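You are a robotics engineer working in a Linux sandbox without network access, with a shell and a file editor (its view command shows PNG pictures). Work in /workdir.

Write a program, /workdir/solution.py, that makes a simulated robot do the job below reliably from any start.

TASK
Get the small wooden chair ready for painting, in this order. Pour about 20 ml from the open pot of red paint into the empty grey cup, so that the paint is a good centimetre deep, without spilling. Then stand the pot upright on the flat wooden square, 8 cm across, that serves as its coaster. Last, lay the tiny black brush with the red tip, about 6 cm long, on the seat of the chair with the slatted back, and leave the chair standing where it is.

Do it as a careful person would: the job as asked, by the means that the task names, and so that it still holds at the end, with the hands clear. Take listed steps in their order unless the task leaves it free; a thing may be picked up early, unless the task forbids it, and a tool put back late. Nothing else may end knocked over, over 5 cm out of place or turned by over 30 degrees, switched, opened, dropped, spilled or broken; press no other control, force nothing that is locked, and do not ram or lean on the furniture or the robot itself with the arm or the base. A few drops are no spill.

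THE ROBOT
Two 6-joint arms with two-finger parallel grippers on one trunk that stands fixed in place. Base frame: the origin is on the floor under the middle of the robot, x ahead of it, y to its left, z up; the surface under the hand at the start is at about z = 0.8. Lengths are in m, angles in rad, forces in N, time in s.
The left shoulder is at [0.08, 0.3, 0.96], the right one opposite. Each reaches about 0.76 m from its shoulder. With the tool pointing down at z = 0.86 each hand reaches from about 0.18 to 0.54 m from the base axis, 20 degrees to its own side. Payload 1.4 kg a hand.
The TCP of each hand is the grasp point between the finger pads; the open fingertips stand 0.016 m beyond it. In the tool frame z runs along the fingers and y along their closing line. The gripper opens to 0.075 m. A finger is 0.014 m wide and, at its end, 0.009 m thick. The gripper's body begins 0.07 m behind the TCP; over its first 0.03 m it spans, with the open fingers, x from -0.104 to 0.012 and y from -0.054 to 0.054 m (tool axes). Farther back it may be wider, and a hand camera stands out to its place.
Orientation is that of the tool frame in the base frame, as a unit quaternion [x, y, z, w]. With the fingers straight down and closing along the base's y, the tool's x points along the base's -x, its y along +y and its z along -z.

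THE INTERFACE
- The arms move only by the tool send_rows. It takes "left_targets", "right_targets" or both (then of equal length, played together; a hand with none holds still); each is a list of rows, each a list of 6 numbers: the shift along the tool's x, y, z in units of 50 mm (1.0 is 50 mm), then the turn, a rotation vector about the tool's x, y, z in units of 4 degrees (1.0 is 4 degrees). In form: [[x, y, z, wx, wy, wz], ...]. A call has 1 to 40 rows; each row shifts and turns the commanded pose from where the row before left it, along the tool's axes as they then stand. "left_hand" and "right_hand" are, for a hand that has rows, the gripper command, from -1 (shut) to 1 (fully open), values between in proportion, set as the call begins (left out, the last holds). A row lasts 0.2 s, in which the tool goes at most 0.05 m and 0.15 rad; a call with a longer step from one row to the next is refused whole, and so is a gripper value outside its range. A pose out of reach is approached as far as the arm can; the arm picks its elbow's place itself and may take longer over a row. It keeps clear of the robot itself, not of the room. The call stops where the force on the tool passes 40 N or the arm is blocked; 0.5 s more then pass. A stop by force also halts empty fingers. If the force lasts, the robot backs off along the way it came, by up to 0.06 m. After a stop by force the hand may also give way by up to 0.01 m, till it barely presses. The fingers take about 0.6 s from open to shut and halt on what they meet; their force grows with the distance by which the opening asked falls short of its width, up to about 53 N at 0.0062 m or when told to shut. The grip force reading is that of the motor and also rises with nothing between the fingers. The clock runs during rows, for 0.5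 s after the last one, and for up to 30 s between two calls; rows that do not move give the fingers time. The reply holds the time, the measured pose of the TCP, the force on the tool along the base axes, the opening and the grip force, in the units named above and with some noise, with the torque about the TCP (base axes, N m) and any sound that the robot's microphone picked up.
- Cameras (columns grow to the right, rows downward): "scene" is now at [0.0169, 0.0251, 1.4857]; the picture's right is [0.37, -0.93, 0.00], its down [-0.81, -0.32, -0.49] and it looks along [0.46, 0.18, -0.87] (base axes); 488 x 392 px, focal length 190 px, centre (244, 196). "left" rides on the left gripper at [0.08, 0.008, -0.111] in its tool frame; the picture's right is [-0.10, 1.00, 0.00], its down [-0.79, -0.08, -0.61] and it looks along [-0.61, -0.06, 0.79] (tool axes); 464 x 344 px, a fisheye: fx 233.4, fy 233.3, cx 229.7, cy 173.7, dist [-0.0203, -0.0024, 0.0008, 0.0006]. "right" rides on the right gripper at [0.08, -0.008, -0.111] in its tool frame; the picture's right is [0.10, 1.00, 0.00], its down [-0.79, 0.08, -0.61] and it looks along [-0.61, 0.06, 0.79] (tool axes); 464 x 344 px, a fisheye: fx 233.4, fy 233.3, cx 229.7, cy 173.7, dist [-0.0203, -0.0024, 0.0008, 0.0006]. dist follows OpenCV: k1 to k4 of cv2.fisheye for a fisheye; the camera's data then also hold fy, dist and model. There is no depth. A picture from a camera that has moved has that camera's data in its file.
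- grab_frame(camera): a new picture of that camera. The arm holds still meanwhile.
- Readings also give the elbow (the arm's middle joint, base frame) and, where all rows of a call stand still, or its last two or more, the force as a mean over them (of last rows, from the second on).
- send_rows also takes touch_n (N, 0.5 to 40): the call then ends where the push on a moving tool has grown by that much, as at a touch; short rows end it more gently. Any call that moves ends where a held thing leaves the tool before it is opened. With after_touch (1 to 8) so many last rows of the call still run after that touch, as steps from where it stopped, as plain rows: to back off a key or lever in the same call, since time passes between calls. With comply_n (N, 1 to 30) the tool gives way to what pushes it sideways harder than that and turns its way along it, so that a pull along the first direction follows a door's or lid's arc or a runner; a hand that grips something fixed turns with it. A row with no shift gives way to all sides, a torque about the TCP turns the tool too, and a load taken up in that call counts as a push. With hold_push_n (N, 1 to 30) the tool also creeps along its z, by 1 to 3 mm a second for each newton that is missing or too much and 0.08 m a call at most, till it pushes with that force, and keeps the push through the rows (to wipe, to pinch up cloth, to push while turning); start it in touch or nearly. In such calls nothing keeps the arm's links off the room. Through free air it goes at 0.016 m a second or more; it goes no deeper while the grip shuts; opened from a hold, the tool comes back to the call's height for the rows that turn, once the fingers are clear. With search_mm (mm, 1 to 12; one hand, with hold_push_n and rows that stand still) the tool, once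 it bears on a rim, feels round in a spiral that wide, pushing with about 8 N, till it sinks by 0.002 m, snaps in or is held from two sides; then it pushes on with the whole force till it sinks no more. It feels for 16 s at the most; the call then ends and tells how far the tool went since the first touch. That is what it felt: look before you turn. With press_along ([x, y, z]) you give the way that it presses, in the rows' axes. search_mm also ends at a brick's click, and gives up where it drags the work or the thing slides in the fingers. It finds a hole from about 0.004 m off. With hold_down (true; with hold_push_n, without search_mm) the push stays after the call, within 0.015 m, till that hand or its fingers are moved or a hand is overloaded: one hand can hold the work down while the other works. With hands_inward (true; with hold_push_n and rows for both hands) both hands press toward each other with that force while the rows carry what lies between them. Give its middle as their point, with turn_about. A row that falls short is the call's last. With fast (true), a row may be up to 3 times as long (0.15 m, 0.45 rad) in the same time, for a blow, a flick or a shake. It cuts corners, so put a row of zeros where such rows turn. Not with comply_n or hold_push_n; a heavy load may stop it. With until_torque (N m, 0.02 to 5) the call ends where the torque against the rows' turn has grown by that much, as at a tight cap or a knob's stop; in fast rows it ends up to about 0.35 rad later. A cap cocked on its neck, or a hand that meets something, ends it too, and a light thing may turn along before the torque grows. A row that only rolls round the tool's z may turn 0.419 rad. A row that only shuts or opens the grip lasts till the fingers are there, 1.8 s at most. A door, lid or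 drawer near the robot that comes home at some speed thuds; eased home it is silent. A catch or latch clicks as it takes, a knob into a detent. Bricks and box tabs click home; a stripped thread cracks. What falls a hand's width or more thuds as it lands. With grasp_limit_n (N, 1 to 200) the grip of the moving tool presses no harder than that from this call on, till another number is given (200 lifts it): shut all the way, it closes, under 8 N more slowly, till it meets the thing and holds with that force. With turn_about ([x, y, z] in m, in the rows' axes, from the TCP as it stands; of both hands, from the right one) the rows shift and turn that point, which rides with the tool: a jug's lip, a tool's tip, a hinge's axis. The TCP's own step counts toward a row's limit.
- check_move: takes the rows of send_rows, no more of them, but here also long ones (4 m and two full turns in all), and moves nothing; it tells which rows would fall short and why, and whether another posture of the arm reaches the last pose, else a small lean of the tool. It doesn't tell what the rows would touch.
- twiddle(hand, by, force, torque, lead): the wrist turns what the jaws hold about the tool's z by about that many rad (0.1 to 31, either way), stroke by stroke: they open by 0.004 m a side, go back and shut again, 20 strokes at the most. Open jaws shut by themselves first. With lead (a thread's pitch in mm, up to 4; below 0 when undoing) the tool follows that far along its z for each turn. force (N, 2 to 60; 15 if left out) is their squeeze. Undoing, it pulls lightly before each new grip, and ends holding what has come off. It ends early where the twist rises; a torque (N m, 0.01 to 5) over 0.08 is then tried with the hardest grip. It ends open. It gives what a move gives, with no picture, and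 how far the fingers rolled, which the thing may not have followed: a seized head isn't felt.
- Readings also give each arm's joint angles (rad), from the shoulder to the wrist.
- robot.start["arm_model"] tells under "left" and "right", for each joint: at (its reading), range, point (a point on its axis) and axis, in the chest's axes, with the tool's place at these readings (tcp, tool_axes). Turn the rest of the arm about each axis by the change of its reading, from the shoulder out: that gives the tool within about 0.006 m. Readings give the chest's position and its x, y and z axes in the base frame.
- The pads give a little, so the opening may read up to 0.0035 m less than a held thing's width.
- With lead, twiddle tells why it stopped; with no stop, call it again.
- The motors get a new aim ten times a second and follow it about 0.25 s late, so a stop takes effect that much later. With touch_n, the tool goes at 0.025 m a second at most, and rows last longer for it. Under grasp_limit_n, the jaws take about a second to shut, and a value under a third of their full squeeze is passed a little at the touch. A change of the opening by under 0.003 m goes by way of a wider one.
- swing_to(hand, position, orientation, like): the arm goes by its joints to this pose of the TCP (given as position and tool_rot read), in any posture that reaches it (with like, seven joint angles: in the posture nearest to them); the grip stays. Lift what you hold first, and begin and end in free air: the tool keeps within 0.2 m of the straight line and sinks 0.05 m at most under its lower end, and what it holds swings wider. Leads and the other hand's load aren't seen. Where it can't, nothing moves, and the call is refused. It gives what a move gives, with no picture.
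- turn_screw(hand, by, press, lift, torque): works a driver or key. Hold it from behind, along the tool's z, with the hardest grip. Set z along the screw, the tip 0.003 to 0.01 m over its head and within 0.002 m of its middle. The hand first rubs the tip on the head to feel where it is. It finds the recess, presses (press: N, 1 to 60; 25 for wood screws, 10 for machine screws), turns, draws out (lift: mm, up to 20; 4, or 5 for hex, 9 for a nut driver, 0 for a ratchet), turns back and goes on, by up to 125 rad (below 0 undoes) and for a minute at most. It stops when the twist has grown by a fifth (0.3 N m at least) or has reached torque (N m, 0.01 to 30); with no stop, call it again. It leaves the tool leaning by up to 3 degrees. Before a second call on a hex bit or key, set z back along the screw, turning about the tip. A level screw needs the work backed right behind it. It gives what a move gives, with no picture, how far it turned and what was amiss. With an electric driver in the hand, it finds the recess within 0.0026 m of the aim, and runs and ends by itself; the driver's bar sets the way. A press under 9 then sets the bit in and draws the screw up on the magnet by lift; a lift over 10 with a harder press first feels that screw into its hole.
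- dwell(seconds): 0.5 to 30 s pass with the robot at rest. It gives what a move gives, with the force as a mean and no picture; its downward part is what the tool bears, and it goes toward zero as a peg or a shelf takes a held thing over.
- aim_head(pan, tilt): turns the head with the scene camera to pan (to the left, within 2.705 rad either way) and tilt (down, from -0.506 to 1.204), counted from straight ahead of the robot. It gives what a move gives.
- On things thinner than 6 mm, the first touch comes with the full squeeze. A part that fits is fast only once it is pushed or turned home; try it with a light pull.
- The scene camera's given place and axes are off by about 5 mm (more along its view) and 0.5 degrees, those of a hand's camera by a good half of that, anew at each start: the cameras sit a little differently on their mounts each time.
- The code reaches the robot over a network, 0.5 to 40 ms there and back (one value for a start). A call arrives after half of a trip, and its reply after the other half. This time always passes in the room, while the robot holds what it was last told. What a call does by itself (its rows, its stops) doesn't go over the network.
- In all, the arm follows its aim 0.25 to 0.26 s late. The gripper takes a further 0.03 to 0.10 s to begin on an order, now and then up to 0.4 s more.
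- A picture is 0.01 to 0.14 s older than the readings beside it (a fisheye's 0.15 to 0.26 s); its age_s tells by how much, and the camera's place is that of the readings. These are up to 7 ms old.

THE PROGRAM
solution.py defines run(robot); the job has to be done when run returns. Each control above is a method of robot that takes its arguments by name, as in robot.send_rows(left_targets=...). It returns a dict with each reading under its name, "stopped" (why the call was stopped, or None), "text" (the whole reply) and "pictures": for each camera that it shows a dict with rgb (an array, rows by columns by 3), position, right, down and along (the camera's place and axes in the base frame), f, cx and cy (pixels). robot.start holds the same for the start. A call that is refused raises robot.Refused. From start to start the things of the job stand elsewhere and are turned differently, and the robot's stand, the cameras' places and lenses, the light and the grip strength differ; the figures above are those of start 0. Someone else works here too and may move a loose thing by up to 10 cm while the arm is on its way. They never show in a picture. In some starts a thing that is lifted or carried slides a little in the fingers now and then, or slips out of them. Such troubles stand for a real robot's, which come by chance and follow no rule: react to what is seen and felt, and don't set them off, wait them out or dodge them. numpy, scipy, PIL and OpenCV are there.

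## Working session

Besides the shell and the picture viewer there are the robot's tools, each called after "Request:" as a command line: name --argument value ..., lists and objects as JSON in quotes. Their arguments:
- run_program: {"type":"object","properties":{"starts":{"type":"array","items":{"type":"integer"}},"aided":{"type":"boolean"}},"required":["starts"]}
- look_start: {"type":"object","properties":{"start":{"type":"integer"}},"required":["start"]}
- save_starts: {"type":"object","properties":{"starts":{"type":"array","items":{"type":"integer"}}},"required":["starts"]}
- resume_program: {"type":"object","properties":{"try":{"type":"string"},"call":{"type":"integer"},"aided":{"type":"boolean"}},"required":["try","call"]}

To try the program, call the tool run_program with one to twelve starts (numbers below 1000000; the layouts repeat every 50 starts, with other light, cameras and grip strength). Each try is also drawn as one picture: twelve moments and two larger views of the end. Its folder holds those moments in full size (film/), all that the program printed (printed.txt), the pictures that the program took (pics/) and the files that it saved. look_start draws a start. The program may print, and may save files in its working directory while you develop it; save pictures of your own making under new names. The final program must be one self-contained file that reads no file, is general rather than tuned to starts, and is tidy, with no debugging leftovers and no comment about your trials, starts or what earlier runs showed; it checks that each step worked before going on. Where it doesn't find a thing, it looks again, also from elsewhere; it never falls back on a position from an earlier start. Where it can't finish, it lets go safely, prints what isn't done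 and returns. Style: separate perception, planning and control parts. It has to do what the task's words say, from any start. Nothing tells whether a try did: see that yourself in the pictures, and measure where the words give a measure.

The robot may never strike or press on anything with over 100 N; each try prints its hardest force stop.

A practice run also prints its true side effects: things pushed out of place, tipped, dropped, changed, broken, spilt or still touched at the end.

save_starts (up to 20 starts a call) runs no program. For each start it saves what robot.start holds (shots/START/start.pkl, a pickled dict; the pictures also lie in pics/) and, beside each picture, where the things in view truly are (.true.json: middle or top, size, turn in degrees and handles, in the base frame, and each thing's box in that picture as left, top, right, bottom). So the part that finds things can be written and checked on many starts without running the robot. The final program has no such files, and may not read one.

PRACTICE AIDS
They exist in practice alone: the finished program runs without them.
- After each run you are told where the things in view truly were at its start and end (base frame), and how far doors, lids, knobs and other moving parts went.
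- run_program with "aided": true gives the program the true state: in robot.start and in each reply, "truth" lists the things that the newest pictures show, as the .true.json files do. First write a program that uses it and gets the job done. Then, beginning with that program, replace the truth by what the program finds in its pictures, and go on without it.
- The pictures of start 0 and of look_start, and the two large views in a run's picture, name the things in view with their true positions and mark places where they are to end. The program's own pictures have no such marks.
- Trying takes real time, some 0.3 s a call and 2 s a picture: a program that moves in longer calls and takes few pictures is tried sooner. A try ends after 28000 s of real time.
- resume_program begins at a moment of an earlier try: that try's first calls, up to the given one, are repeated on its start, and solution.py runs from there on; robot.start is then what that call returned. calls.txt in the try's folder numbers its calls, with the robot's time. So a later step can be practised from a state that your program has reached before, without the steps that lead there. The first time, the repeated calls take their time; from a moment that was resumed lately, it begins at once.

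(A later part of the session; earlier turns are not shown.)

```bash
cd /workdir; cat src/c_planning_core.py; cat src/d_control.py
```

```text
# ======================================================================================
# Planning: what is in the way, and where the hands go
# ======================================================================================

def hand_balls(opening):
    """Balls (x, y, z, radius) in the tool frame that outline the fingers and the hand."""
    half = opening / 2
    finger = [(0.0, 0.004, 0.010, 0.006), (-0.002, 0.004, -0.002, 0.008),
              (-0.005, 0.005, -0.017, 0.011), (0.0, 0.006, -0.036, 0.010),
              (-0.022, 0.006, -0.036, 0.010), (0.001, 0.007, -0.056, 0.010),
              (-0.022, 0.007, -0.056, 0.010), (-0.045, 0.007, -0.056, 0.010),
              (-0.070, 0.007, -0.064, 0.009)]
    balls = [(x, s * (half + y), z, r) for x, y, z, r in finger for s in (-1, 1)]
    balls += [(x, 0.0, z, 0.010) for x, z in ((-0.022, -0.038), (-0.045, -0.056), (-0.01, -0.056))]
    wide = max(half + 0.004, 0.029)
    balls += [(x, y, -0.083, 0.014) for x in (-0.091, -0.068, -0.046, -0.024, -0.001)
              for y in (-wide, -wide / 3, wide / 3, wide)]
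    balls += [(-HAND_OFFSET, 0.0, z, 0.032) for z in (-0.12, -0.15, -0.18)]
    balls += [(-0.088, 0.0, -0.118, 0.021), (0.087, 0.0, -0.119, 0.021)]
    balls += [(x, 0.0, -0.124, 0.009) for x in (0.02, 0.04, 0.06)]
    return np.array(balls)


FINGER_BALLS = 6
NO_LOAD = np.zeros((0, 4))


def robot_balls(side, joints, opening, load=NO_LOAD):
    """Centres and radii of the balls of the load, the hand and the arm, in this order."""
    tool, shoulder, elbow, wrist, yaw_axis = arm_chain(side, joints)
    local = np.vstack([load, hand_balls(opening)])
    hub = tool.point([-HAND_OFFSET, 0.0, -HAND_LENGTH])
    links = [(hub - 0.07 * yaw_axis, 0.041), (wrist, 0.045), (wrist - 0.04 * yaw_axis, 0.035)]
    links += [(wrist + k * (elbow - wrist), 0.045) for k in (0.2, 0.4, 0.6, 0.8)]
    links += [(elbow + k * (shoulder - elbow), 0.055) for k in (0.0, 0.2, 0.4)]
    centres = np.concatenate([tool.points(local[:, :3]),
                              np.stack([centre for centre, _ in links], axis=-2)], axis=-2)
    return centres, np.concatenate([local[:, 3], [radius for _, radius in links]])


class TableTop:
    @staticmethod
    def distance(points):
        return points[..., 2] - TABLE_Z


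ROBOT_STAND = [Block(Pose(np.array([-0.1, 0.0, 0.7])), (0.26, 0.5, 0.18)),
               Post(np.zeros(2), 0.08, 1.0)]
WORKSPACE_EDGE = Block(Pose(np.array([0.5, -1.0, 1.0])), (1.0, 0.49, 1.0))


def arm_obstacle(side, joints, opening, load=NO_LOAD):
    """An arm as the other arm has to see it, with room for the errors of both."""
    centres, radii = robot_balls(side, joints, opening, load)
    return Balls(centres, radii + 0.025)


def chair_obstacles(chair):
    """The seat with the legs under it, and the raked back."""
    seat = Block(chair @ Pose(vector(0.0, 0.0, SEAT_HEIGHT / 2)), SEAT_HALF + (SEAT_HEIGHT / 2,))
    rise = (CHAIR_HEIGHT - SEAT_HEIGHT) / 2
    back = chair @ Pose(vector(-0.040, 0.0, SEAT_HEIGHT + rise), turn([0.0, -0.17, 0.0]))
    return [seat, Block(back, (0.006, SEAT_HALF[1], rise + 0.001))]


@dataclass
class Checker:
    """Measures the room round one arm, with a given opening and load, among obstacles."""
    side: str
    obstacles: list
    opening: float = FULL_OPENING
    load: np.ndarray = field(default_factory=lambda: NO_LOAD)

    def clearance(self, joints, skip=0):
        """Least distance to any obstacle; the first `skip` balls are left out."""
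        centres, radii = robot_balls(self.side, joints, self.opening, self.load)
        centres, radii = centres[..., skip:, :], radii[skip:]
        gaps = [(obstacle.distance(centres) - radii).min(axis=-1) for obstacle in self.obstacles]
        return np.min(gaps, axis=0)

    def screened(self, pose, skip=0):
        """Joint slack and clearance for a batch of poses; -1 where they are out of reach."""
        joints = inverse(self.side, pose)
        slack = joint_slack(joints)
        room = np.full(slack.shape, -1.0)
        reachable = np.flatnonzero(slack > 0)
        for part in np.array_split(reachable, len(reachable) // 1500 + 1):
            if len(part):
                room[part] = self.clearance(joints[part], skip)
        return slack, room


class JointSpace:
    """Paths of a hand that may turn as it likes."""
    scale = np.array([0.45, 0.45, 0.35, 0.22, 0.17, 0.1])

    def __init__(self, side):
        self.side = side

    def state(self, pose):
        return inverse(self.side, pose)

    @staticmethod
    def joints(states):
        return states


class UprightSpace:
    """Paths of a hand that keeps its tilt: position and a turn about the vertical."""
    scale = np.array([1.0, 1.0, 1.0, 0.12])

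    def __init__(self, side, rot):
        self.side, self.rot = side, rot

    def state(self, pose):
        return np.append(pose.pos, azimuth_of((pose.rot @ self.rot.T)[:, 0]))

    def joints(self, states):
        return inverse(self.side, Pose(states[..., :3], yawed(states[..., 3]) @ self.rot))


def plan_path(space, checker, start, goal, margin=0.025):
    """A joint path between two tool poses that keeps the margin, or None.

    Near the ends the margin may be as small as it is there. The search grows two
    random trees toward each other and then cuts the corners of the route it found.
    """
    ends = np.array([space.state(start), space.state(goal)])
    end_joints = space.joints(ends)
    end_room = np.minimum(checker.clearance(end_joints), margin) - 0.003
    least_slack = min(joint_slack(end_joints).min() - 0.001, 0.001)
    random = np.random.default_rng(0)

    def between(a, b):
        return np.linspace(a, b, int(norm((b - a) * space.scale) / 0.012) + 2)

    def allowed(states):
        joints = space.joints(states)
        apart = norm((states[:, None] - ends) * space.scale)
        needed = np.minimum((end_room + 0.12 * apart).min(axis=1), margin)
        return (joint_slack(joints) >= least_slack) & (checker.clearance(joints) >= needed)

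    def grow(tree, target):
        """Extends the tree toward the target; returns the new branch and whether it arrived."""
        branch = min(tree, key=lambda b: norm((b[-1] - target) * space.scale))
        states = between(branch[-1], target)
        blocked = np.flatnonzero(~allowed(states))
        count = blocked[0] if len(blocked) else len(states)
        if count > 2 or not len(blocked):
            branch = branch + [states[count - 1]]
            tree.append(branch)
        return branch, not len(blocked)

    trees = [[[ends[0]]], [[ends[1]]]]
    route, arrived = grow(trees[0], ends[1])
    for attempt in range(0 if arrived else 500):
        first = attempt % 2
        centre = ends[0] + random.random() * (ends[1] - ends[0])
        spread = 0.04 + 0.14 * min(attempt / 100, 1.0)
        near, _ = grow(trees[first], centre + random.normal(size=len(centre)) * spread / space.scale)
        far, arrived = grow(trees[1 - first], near[-1])
        if arrived:
            route = near + far[-2::-1] if first == 0 else far + near[-2::-1]
            break
    if not arrived:
        return None
    path = np.vstack([between(a, b) for a, b in zip(route, route[1:])])
    for _ in range(80 if len(route) > 2 else 0):
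        i, j = np.sort(random.choice(len(path), 2, replace=False))
        short = between(path[i], path[j])
        if allowed(short).all():
            path = np.vstack([path[:i], short, path[j + 1:]])
    return space.joints(path)


def plan_rise(side, start, height):
    """Straight up to the height, pitching forward only as far as the wrist needs it."""
    pitches = rad(np.arange(0.0, 50.0, 1.0))
    across = np.cross(heading(inverse(side, start)[0]), UP)
    path = []
    for z in np.linspace(start.pos[2], max(height, start.pos[2]), 15):
        poses = Pose(vector(start.pos[0], start.pos[1], z), turn(pitches[:, None] * across) @ start.rot)
        joints = inverse(side, poses)
        usable = np.flatnonzero(joint_slack(joints) > 0.002)
        if not len(usable):
            break
        path.append(joints[usable[0]])
        pitches = pitches[usable[0]:]
    return np.array(path).reshape(-1, 6)


def parked_pose(side):
    """Folded and swung outward, out of the head camera's view of the table."""
    swing = {"left": 1.15, "right": -0.2}[side]
    return forward(side, np.array([swing, -0.45, 1.85, 1.05, 0.0, 0.0]))


# ======================================================================================
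# Control: moving the soft arms exactly, gripping and feeling for a surface
# ======================================================================================

class Trouble(Exception):
    """A step did not go as planned; the caller may look again and retry."""


BRISK, CARRY, GENTLE = 0.028, 0.014, 0.006


class Arm:
    """One arm. Friction makes each joint trail its command by a dead band; the command is
    therefore led by that band in the direction of travel, and the band is learnt on the way."""

    BAND = np.array([0.004, 0.014, 0.009, 0.010, 0.004, 0.002])
    ROW_SHIFT, ROW_TURN, MOST_ROWS = 0.05, rad(4.0), 40

    def __init__(self, robot, side):
        self.robot, self.side = robot, side
        self.reading = robot.start
        self.command = self.pose
        self.band = self.BAND.copy()
        self.bias = np.zeros(6)
        self.grip = None

    @property
    def pose(self):
        rot = Rotation.from_quat(self.reading[f"{self.side}_tool_rot"]).as_matrix()
        return Pose(np.array(self.reading[f"{self.side}_position"]), rot)

    @property
    def joints(self):
        return joints_from_readings(self.side, self.reading[f"{self.side}_joint angles"])

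    @property
    def opening(self):
        return self.reading[f"{self.side}_gripper_width"]

    @property
    def lead(self):
        """How far each joint's command is ahead of the joint, beyond the steady sag."""
        return inverse(self.side, self.command) - self.joints - self.bias

    def wait(self, seconds):
        self.reading = self.robot.dwell(seconds=seconds)

    def _send(self, rows, **options):
        self.reading = self.robot.send_rows(**{f"{self.side}_targets": rows}, **options)
        fell_short = "out of reach" in self.reading["text"]
        if self.reading["stopped"] or fell_short:
            self.command, self.bias = self.pose, np.zeros(6)
            raise Trouble(f"the {self.side} arm stopped: {self.reading['stopped'] or 'out of reach'}")

    def _command_joints(self, joints):
        """Sends a sequence of commanded joint vectors as rows of tool steps."""
        rows, ends = [], []
        last = self.command
        for pose in (forward(self.side, q) for q in joints):
            twist = turn_vector(last.rot.T @ pose.rot)
            parts = int(max(norm(pose.pos - last.pos) / 0.048, norm(twist) / 0.145)) + 1
            stride = (pose.pos - last.pos) / parts
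            for _ in range(parts):
                row = np.concatenate([last.rot.T @ stride / self.ROW_SHIFT,
                                      twist / parts / self.ROW_TURN])
                last = Pose(last.pos + stride, last.rot @ turn(twist / parts))
                rows.append(row.tolist())
                ends.append(last)
        for first in range(0, len(rows), self.MOST_ROWS):
            batch = rows[first:first + self.MOST_ROWS]
            self.command = ends[first + len(batch) - 1]
            self._send(batch)

    def follow(self, path, pace=BRISK, learn=True):
        """Moves along a joint path from where the arm is; pace is the longest step a row."""
        start = self.joints
        path = np.vstack([start, path])
        tool = forward(self.side, path)
        twist = norm(turn_vector(np.swapaxes(tool.rot[:-1], 1, 2) @ tool.rot[1:]))
        strides = np.maximum(norm(np.diff(tool.pos, axis=0)), 0.25 * twist)
        length = np.concatenate([[0.0], np.cumsum(strides + 1e-9)])
        count = int(np.ceil(length[-1] / pace * 1.2)) + 1
        speed = np.minimum(np.minimum(np.arange(1, count + 1) / 2, np.arange(count, 0, -1) / 4), 1.0)
        marks = np.cumsum(speed) / speed.sum() * length[-1]
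        wanted = np.stack([np.interp(marks, length, path[:, i]) for i in range(6)], axis=1)

        sense = np.clip(self.lead / self.band, -1.0, 1.0)
        commands = []
        for before, joints in zip(np.vstack([start, wanted]), wanted):
            sense = np.clip(sense + (joints - before) / 0.0015, -1.0, 1.0)
            commands.append(np.clip(joints + self.bias + sense * self.band,
                                    JOINT_LOW - [0.04, 0.04, 0.1, 0.04, 0.04, 0.03], JOINT_HIGH + 0.035))
        self._command_joints(commands)
        if learn:
            self._learn(sense, self.joints - start)

    def _learn(self, sense, moved):
        lead = self.lead
        beyond = np.abs(lead) > self.band
        direction = np.where(beyond, np.sign(lead), np.sign(sense))
        excess = direction * lead - self.band
        gain = np.where(beyond, 1.0, 0.7 * ((np.abs(sense) > 0.99) & (np.abs(moved) > 0.003)))
        self.bias = self.bias + 0.75 * gain * direction * excess
        self.band = np.clip(self.band + 0.2 * gain * excess, 0.5 * self.BAND, 1.7 * self.BAND)

    def settle(self, goal, tolerance=0.0015):
        for _ in range(3):
            twist = norm(turn_vector(self.pose.rot.T @ goal.rot))
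            if norm(self.pose.pos - goal.pos) < tolerance and twist < 8 * tolerance:
                break
            self.follow([inverse(self.side, goal)], GENTLE)

    def line(self, goal, pace=CARRY, tolerance=None):
        """Moves the tool straight to the goal, and settles there if a tolerance is given."""
        path = inverse(self.side, straight_line(self.pose, goal))
        if joint_slack(path[1:]).min() < min(joint_slack(path[0]), 0.0) - 0.0015:
            raise Trouble(f"the {self.side} arm cannot go straight to {np.round(goal.pos, 3)}")
        self.follow(path[1:], pace)
        if tolerance:
            self.settle(goal, tolerance)

    def lower_until_touch(self, goal, beyond, step=0.0025):
        """Steps down through the goal till the tool no longer follows; True on a touch."""
        height = self.pose.pos[2]
        while height > goal.pos[2] - beyond:
            height -= step
            level = Pose(vector(goal.pos[0], goal.pos[1], height), goal.rot)
            self.follow([inverse(self.side, level)], GENTLE, learn=False)
            if self.pose.pos[2] - height > 0.0042:
                self.ease()
                return True
        return False

    def ease(self):
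        """Takes back the command till the arm only rests on what it touches."""
        self._command_joints([self.joints + self.bias + np.clip(self.lead, -self.band, self.band)])

    def set_opening(self, width):
        self._send([[0.0] * 6], **{f"{self.side}_hand": float(2 * width / FULL_OPENING - 1)})

    def squeeze(self, force):
        self._send([[0.0] * 6], grasp_limit_n=force, **{f"{self.side}_hand": -1.0})
```

```bash
cd /workdir; for f in dev/tools.py dev/lib.py dev/data.py dev/p1.py dev/logwrap.py dev/collect.py; do echo "#### $f"; cat $f; done; ls runs shots; cat runs/007_start3/calls.txt | head -30
```

```text
#### dev/tools.py
import pickle, json, numpy as np, cv2, glob
from PIL import Image
def load(s): return pickle.load(open(f'shots/{s}/start.pkl','rb'))
def truth(s):
    d={}
    for f in sorted(glob.glob(f'shots/{s}/pics/*.true.json')):
        for t in json.load(open(f))['things']: d[t['name']]=t
    return d
def sheet(ims,cols,path,scale=1,labels=None):
    h=max(i.shape[0] for i in ims); w=max(i.shape[1] for i in ims)
    rows=(len(ims)+cols-1)//cols
    o=np.zeros((rows*h,cols*w,3),np.uint8)
    for k,i in enumerate(ims):
        i=i.copy()
        if labels is not None: cv2.putText(i,str(labels[k]),(4,16),0,0.5,(255,255,0),1)
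        o[k//cols*h:k//cols*h+i.shape[0],k%cols*w:k%cols*w+i.shape[1]]=i
    if scale!=1: o=cv2.resize(o,None,fx=scale,fy=scale,interpolation=cv2.INTER_CUBIC if scale>1 else cv2.INTER_AREA)
    Image.fromarray(o).save(path)
from scipy.spatial.transform import Rotation as Rot
from scipy.optimize import least_squares
def camR(p): 
    R=np.array([p['right'],p['down'],p['along']],float).T
    u,_,v=np.linalg.svd(R); return u@v
def proj(p,X,R=None,t=None):
    R=camR(p) if R is None else R; t=np.array(p['position']) if t is None else t
    c=(np.atleast_2d(X)-t)@R
    if 'dist' in p:
        r=np.hypot(c[:,0],c[:,1])+1e-12; th=np.arctan2(r,c[:,2]); k=p['dist']
        td=th*(1+k[0]*th**2+k[1]*th**4+k[2]*th**6+k[3]*th**8)
        return np.c_[p['f']*td*c[:,0]/r+p['cx'],p['fy']*td*c[:,1]/r+p['cy']]
    return np.c_[p['f']*c[:,0]/c[:,2]+p['cx'],p['f']*c[:,1]/c[:,2]+p['cy']]
def logpics(run):
    L=pickle.load(open(f'runs/{run}/log.pkl','rb')); return L
def crop(im,cx,cy,r,out=450):
    M=np.array([[out/(2*r),0,out/2-cx*out/(2*r)],[0,out/(2*r),out/2-cy*out/(2*r)]])
    return cv2.warpAffine(im,M,(out,out),flags=cv2.INTER_CUBIC)
def pic(L,i): return list(L[i][2]['pictures'].values())[0]
def events(L,names=('paint mixing cup',)):
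    prev={}
    for i,(n,k,r) in enumerate(L):
        ex=[l for l in r['text'].split('\n') if not any(l.startswith(x) for x in ['time_s','left_','right_','chest','head pan','taken','left joints','right joints'])]
        if ex: print(i,n,ex)
        for x in r.get('truth',[]):
            if x['name'] in names and x['centre']!=prev.get(x['name']): print(i,x['name'],x['centre']); prev[x['name']]=x['centre']
def frames(L,cam,lo=0,hi=9999):
    return [(i,r['pictures'][cam]) for i,(n,k,r) in enumerate(L) if cam in r.get('pictures',{}) and lo<=i<=hi]
#### dev/lib.py
from tools import *
import sys,time,glob
for f in sorted(glob.glob('/workdir/src/[a-e]*.py')): exec(compile(open(f).read(),f,'exec'))
NAMES={'pot':'pot of red paint','cup':'paint mixing cup','coaster':'seat blank','brush':'stubby brush','chair':'small wooden chair'}
MODELS={m.name:m for m in (POT,CUP,COASTER,BRUSH,CHAIR)}
def tpose(T,n):
    t=T.get(NAMES[n])
    if t is None: return None
    p=on_table(t['centre'][0],t['centre'][1],rad(t['yaw']))
    return p@Pose(np.zeros(3),yawed(np.pi/2))@Pose(np.array([.007,0,0])) if n=='chair' else p
def overlay(shot,items,centre=None,r=50,out=300,pic=None):
    pic=pic or Picture(shot)
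    c=pic.project(items[0][1].point(items[0][0].middle) if centre is None else centre)
    im=crop(shot['rgb'],c[0],c[1],r,out).copy(); k=out/(2*r)
    for (m,pose),col in zip(items,[(0,255,0),(0,160,255),(255,255,0),(255,0,255),(0,255,255)]*3):
        s,_,_=visible_outline(pic,m,pose)
        if len(s):
            for u in (pic.project(pose.points(s[:,:3]))-c)*k+out/2: cv2.circle(im,(int(round(u[0])),int(round(u[1]))),1,col,-1)
    return im
np.set_printoptions(precision=3,suppress=True,linewidth=170)
#### dev/data.py
from tools import *
import os
RUNS={0:'006_start0',**{s:f'007_start{s}' for s in range(1,11)}}
def build():
    D={}
    for s,r in RUNS.items():
        L=logpics(r); N=pickle.load(open(f'runs/{r}/notes.pkl','rb'))
        T={}
        for n,k,x in L:
            for t in x.get('truth',[]): T.setdefault(t['name'],t)
        views=[]
        for i,lab in N:
            cam=L[i][1]['camera']; views.append((lab,cam,L[i][2]['pictures'][cam],{k:v for k,v in L[i-1][2].items() if k not in('pictures','truth')}))
        D[s]=dict(truth=T,scene=frames(L,'scene',1)[0][1],views=views,start=L[0][2])
    pickle.dump(D,open('dev/data.pkl','wb'))
if not os.path.exists('dev/data.pkl'): build()
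D=pickle.load(open('dev/data.pkl','rb'))
#### dev/p1.py
from dev.lib import *
from dev.data import D
def test(s,shot,T,ims=None):
    pic=Picture(shot); t0=time.time()
    op={t:candidates(pic,t,ON_TABLE) for t in THINGS}; r=assign(pic,op,[]); line=f'{s} {time.time()-t0:.1f}s '
    for t in THINGS:
        tp=tpose(T,t.name)
        if t not in r: line+=f'| {t.name} MISSING '; continue
        e=norm(r[t].pose.pos-tp.pos) if tp else -1; oth=[x.merit for x in op[t] if norm(x.pose.pos-r[t].pose.pos)>.02 or (t is CHAIR and abs(wrap(x.pose.yaw-r[t].pose.yaw))>.5)]
        line+=f'| {t.name} {e*1000:.0f}mm {r[t].merit:.2f}/{max(oth+[0]):.2f} '+(f'{np.degrees(wrap(r[t].pose.yaw-tp.yaw)):.0f}d ' if tp and t in(BRUSH,CHAIR) else '')
    print(line)
    if ims is not None:
        b=np.vstack([np.c_[x.pose.points(t.body[:,:3]),t.body[:,3]+.012] for t,x in r.items()]); G=Ground(pic,Balls(b[:,:3],b[:,3]))
        top=(pic.sample(pic.project(G.cells),shot['rgb'])).astype(np.uint8); h=(G.field==0).sum(-1)
        top[h>0]=np.c_[h[h>0]*23,0*h[h>0],255-h[h>0]*23]; top[G.bare_radius>=.05]=(0,200,0)
        ims.append(cv2.resize(top[::-1,::-1],None,fx=4,fy=4,interpolation=0))
if __name__=='__main__':
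    ims=[]
    for s in D: test(s,D[s]['scene'],D[s]['truth'],ims)
    sheet(ims,4,'pics/a.png',labels=list(D))
#### dev/logwrap.py


# ---- development only: logging wrapper ----
import pickle as _pickle, time as _time
class _Logged:
    def __init__(s, robot):
        s._r=robot; s.start=robot.start; s.Refused=robot.Refused; s.log=[('start',None,robot.start)]; s.notes=[]
    def __getattr__(s, name):
        f=getattr(s._r,name)
        def call(**k):
            r=f(**k); s.log.append((name,k,r)); return r
        return call
    def truth(s,name):
        for n,k,r in s.log[::-1]:
            for t in r.get('truth',[]):
                if t['name']==name: return t
_run=run
_print=print
def run(robot):
    global print
    lr=_Logged(robot); globals()['LOG']=lr
    def print(*a,**k): _print(f'[{len(lr.log)-1}]',*a,**k)
    t0=_time.process_time()
    try: _run(lr)
    finally:
        _pickle.dump(lr.log,open('log.pkl','wb')); _pickle.dump(lr.notes,open('notes.pkl','wb')); _print('cpu',round(_time.process_time()-t0,1))
#### dev/collect.py

def run(robot):
    arms={s:Arm(robot,s) for s in SIDES}
    robot.aim_head(pan=0.15,tilt=0.93)
    for s,a in arms.items():
        a.follow(plan_rise(s,a.pose,1.03))
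        a.follow(plan_path(JointSpace(s),Checker(s,[Block(Pose(np.array([.6,0,.8])),(.3,1,.18))]),a.pose,parked_pose(s)))
    robot.grab_frame(camera='scene')
    N={'pot':'pot of red paint','cup':'paint mixing cup','coaster':'seat blank','brush':'stubby brush','chair':'small wooden chair'}
    def T(n):
        t=robot.truth(N[n]); return None if t is None else on_table(t['centre'][0],t['centre'][1],rad(t['yaw']))
    def obst(s):
        o=[TableTop,WORKSPACE_EDGE]+ROBOT_STAND+[Post(T('pot').pos,.025,.047),Post(T('cup').pos,.031,.047),Post(T('coaster').pos,.048,.01)]
        c=T('chair'); c=c@Pose(np.zeros(3),yawed(np.pi/2))@Pose(np.array([.007,0,0])); o+=chair_obstacles(c)
        b=arms['left' if s=='right' else 'right']; return o+[arm_obstacle(b.side,b.joints,.075)],c
    rng=np.random.default_rng(int(abs(robot.start['left_position'][0])*1e5))
    def visit(s,target,dists,pit,rolls,width,label,tilt=0.0):
        a=arms[s]; o,_=obst(s); ch=Checker(s,o)
        if abs(a.opening-width)>.005: a.set_opening(width)
        az0=azimuth_of(target-shoulder_axis(s))
        for d in dists:
            n=400; R=tool_rotation(az0+rng.uniform(-.6,.6,n),rad(rng.uniform(*pit,n)),rad(rng.uniform(*rolls,n)))
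            P=Pose(target-d*R[...,2]+UP*0.015+tilt*d*R[...,0],R); sl,ro=ch.screened(P); ok=np.flatnonzero((sl>.01)&(ro>.03))
            if not len(ok): print('no view',label,d); continue
            g=P[ok[0]]; path=plan_path(JointSpace(s),ch,a.pose,g)
            if path is None: print('no path',label); continue
            a.follow(path); e0=a.pose.pos-g.pos; n0=len(robot.log); a.settle(g); 
            0 and print(label,d,'err',np.round(e0*1000,1),'->',np.round((a.pose.pos-g.pos)*1000,1),len(robot.log)-n0,'band',np.round(a.band*1000),'bias',np.round(a.bias*1000))
            robot.grab_frame(camera=s); robot.notes.append((len(robot.log)-1,label))
    visit('right',T('pot').pos+UP*.027,[.13,.065],(10,50),(-5,5),.075,'pot')
    visit('right',T('coaster').pos+UP*.03,[.09,.04],(10,55),(-5,5),.075,'coaster')
    visit('right',T('cup').pos+UP*.07,[.05,.0],(35,75),(-5,5),.075,'cup')
    a=arms['right']; a.follow(plan_path(JointSpace('right'),Checker('right',obst('right')[0]),a.pose,parked_pose('right')))
    visit('left',T('cup').pos+UP*.03,[.15],(15,45),(-90,90),.035,'cup')
    if T('brush') is not None: visit('left',T('brush').pos+UP*.016,[.12,.035],(0,30),(-100,100),.035,'brush')
    visit('left',obst('left')[1].pos+UP*.086,[.15,.08,.03],(0,35),(-110,110),.035,'chair')
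runs:
002_start0
003_start13
004_start13
005_start13
006_start0
006_start1
007_start1
007_start10
007_start2
007_start3
007_start4
007_start5
007_start6
007_start7
007_start8
007_start9

shots:
0
1
10
11
12
13
14
15
16
17
18
19
2
3
4
5
6
7
8
9
1 1.2 s aim_head
2 3.5 s send_rows
3 7.3 s send_rows
4 9.4 s send_rows
5 11.6 s send_rows
6 11.7 s grab_frame
7 17.4 s send_rows
8 18.4 s send_rows
9 19.4 s send_rows
10 20.3 s send_rows
11 20.4 s grab_frame
12 22.7 s send_rows
13 22.8 s grab_frame
14 26.0 s send_rows
15 26.1 s grab_frame
16 28.1 s send_rows
17 29.0 s send_rows
18 29.1 s grab_frame
19 32.9 s send_rows
20 33.9 s send_rows
21 33.9 s grab_frame
22 39.5 s send_rows
23 40.5 s send_rows
24 46.1 s send_rows
25 47.1 s send_rows
26 48.0 s send_rows
27 48.1 s grab_frame
28 50.5 s send_rows
29 51.5 s send_rows
30 52.4 s send_rows
```

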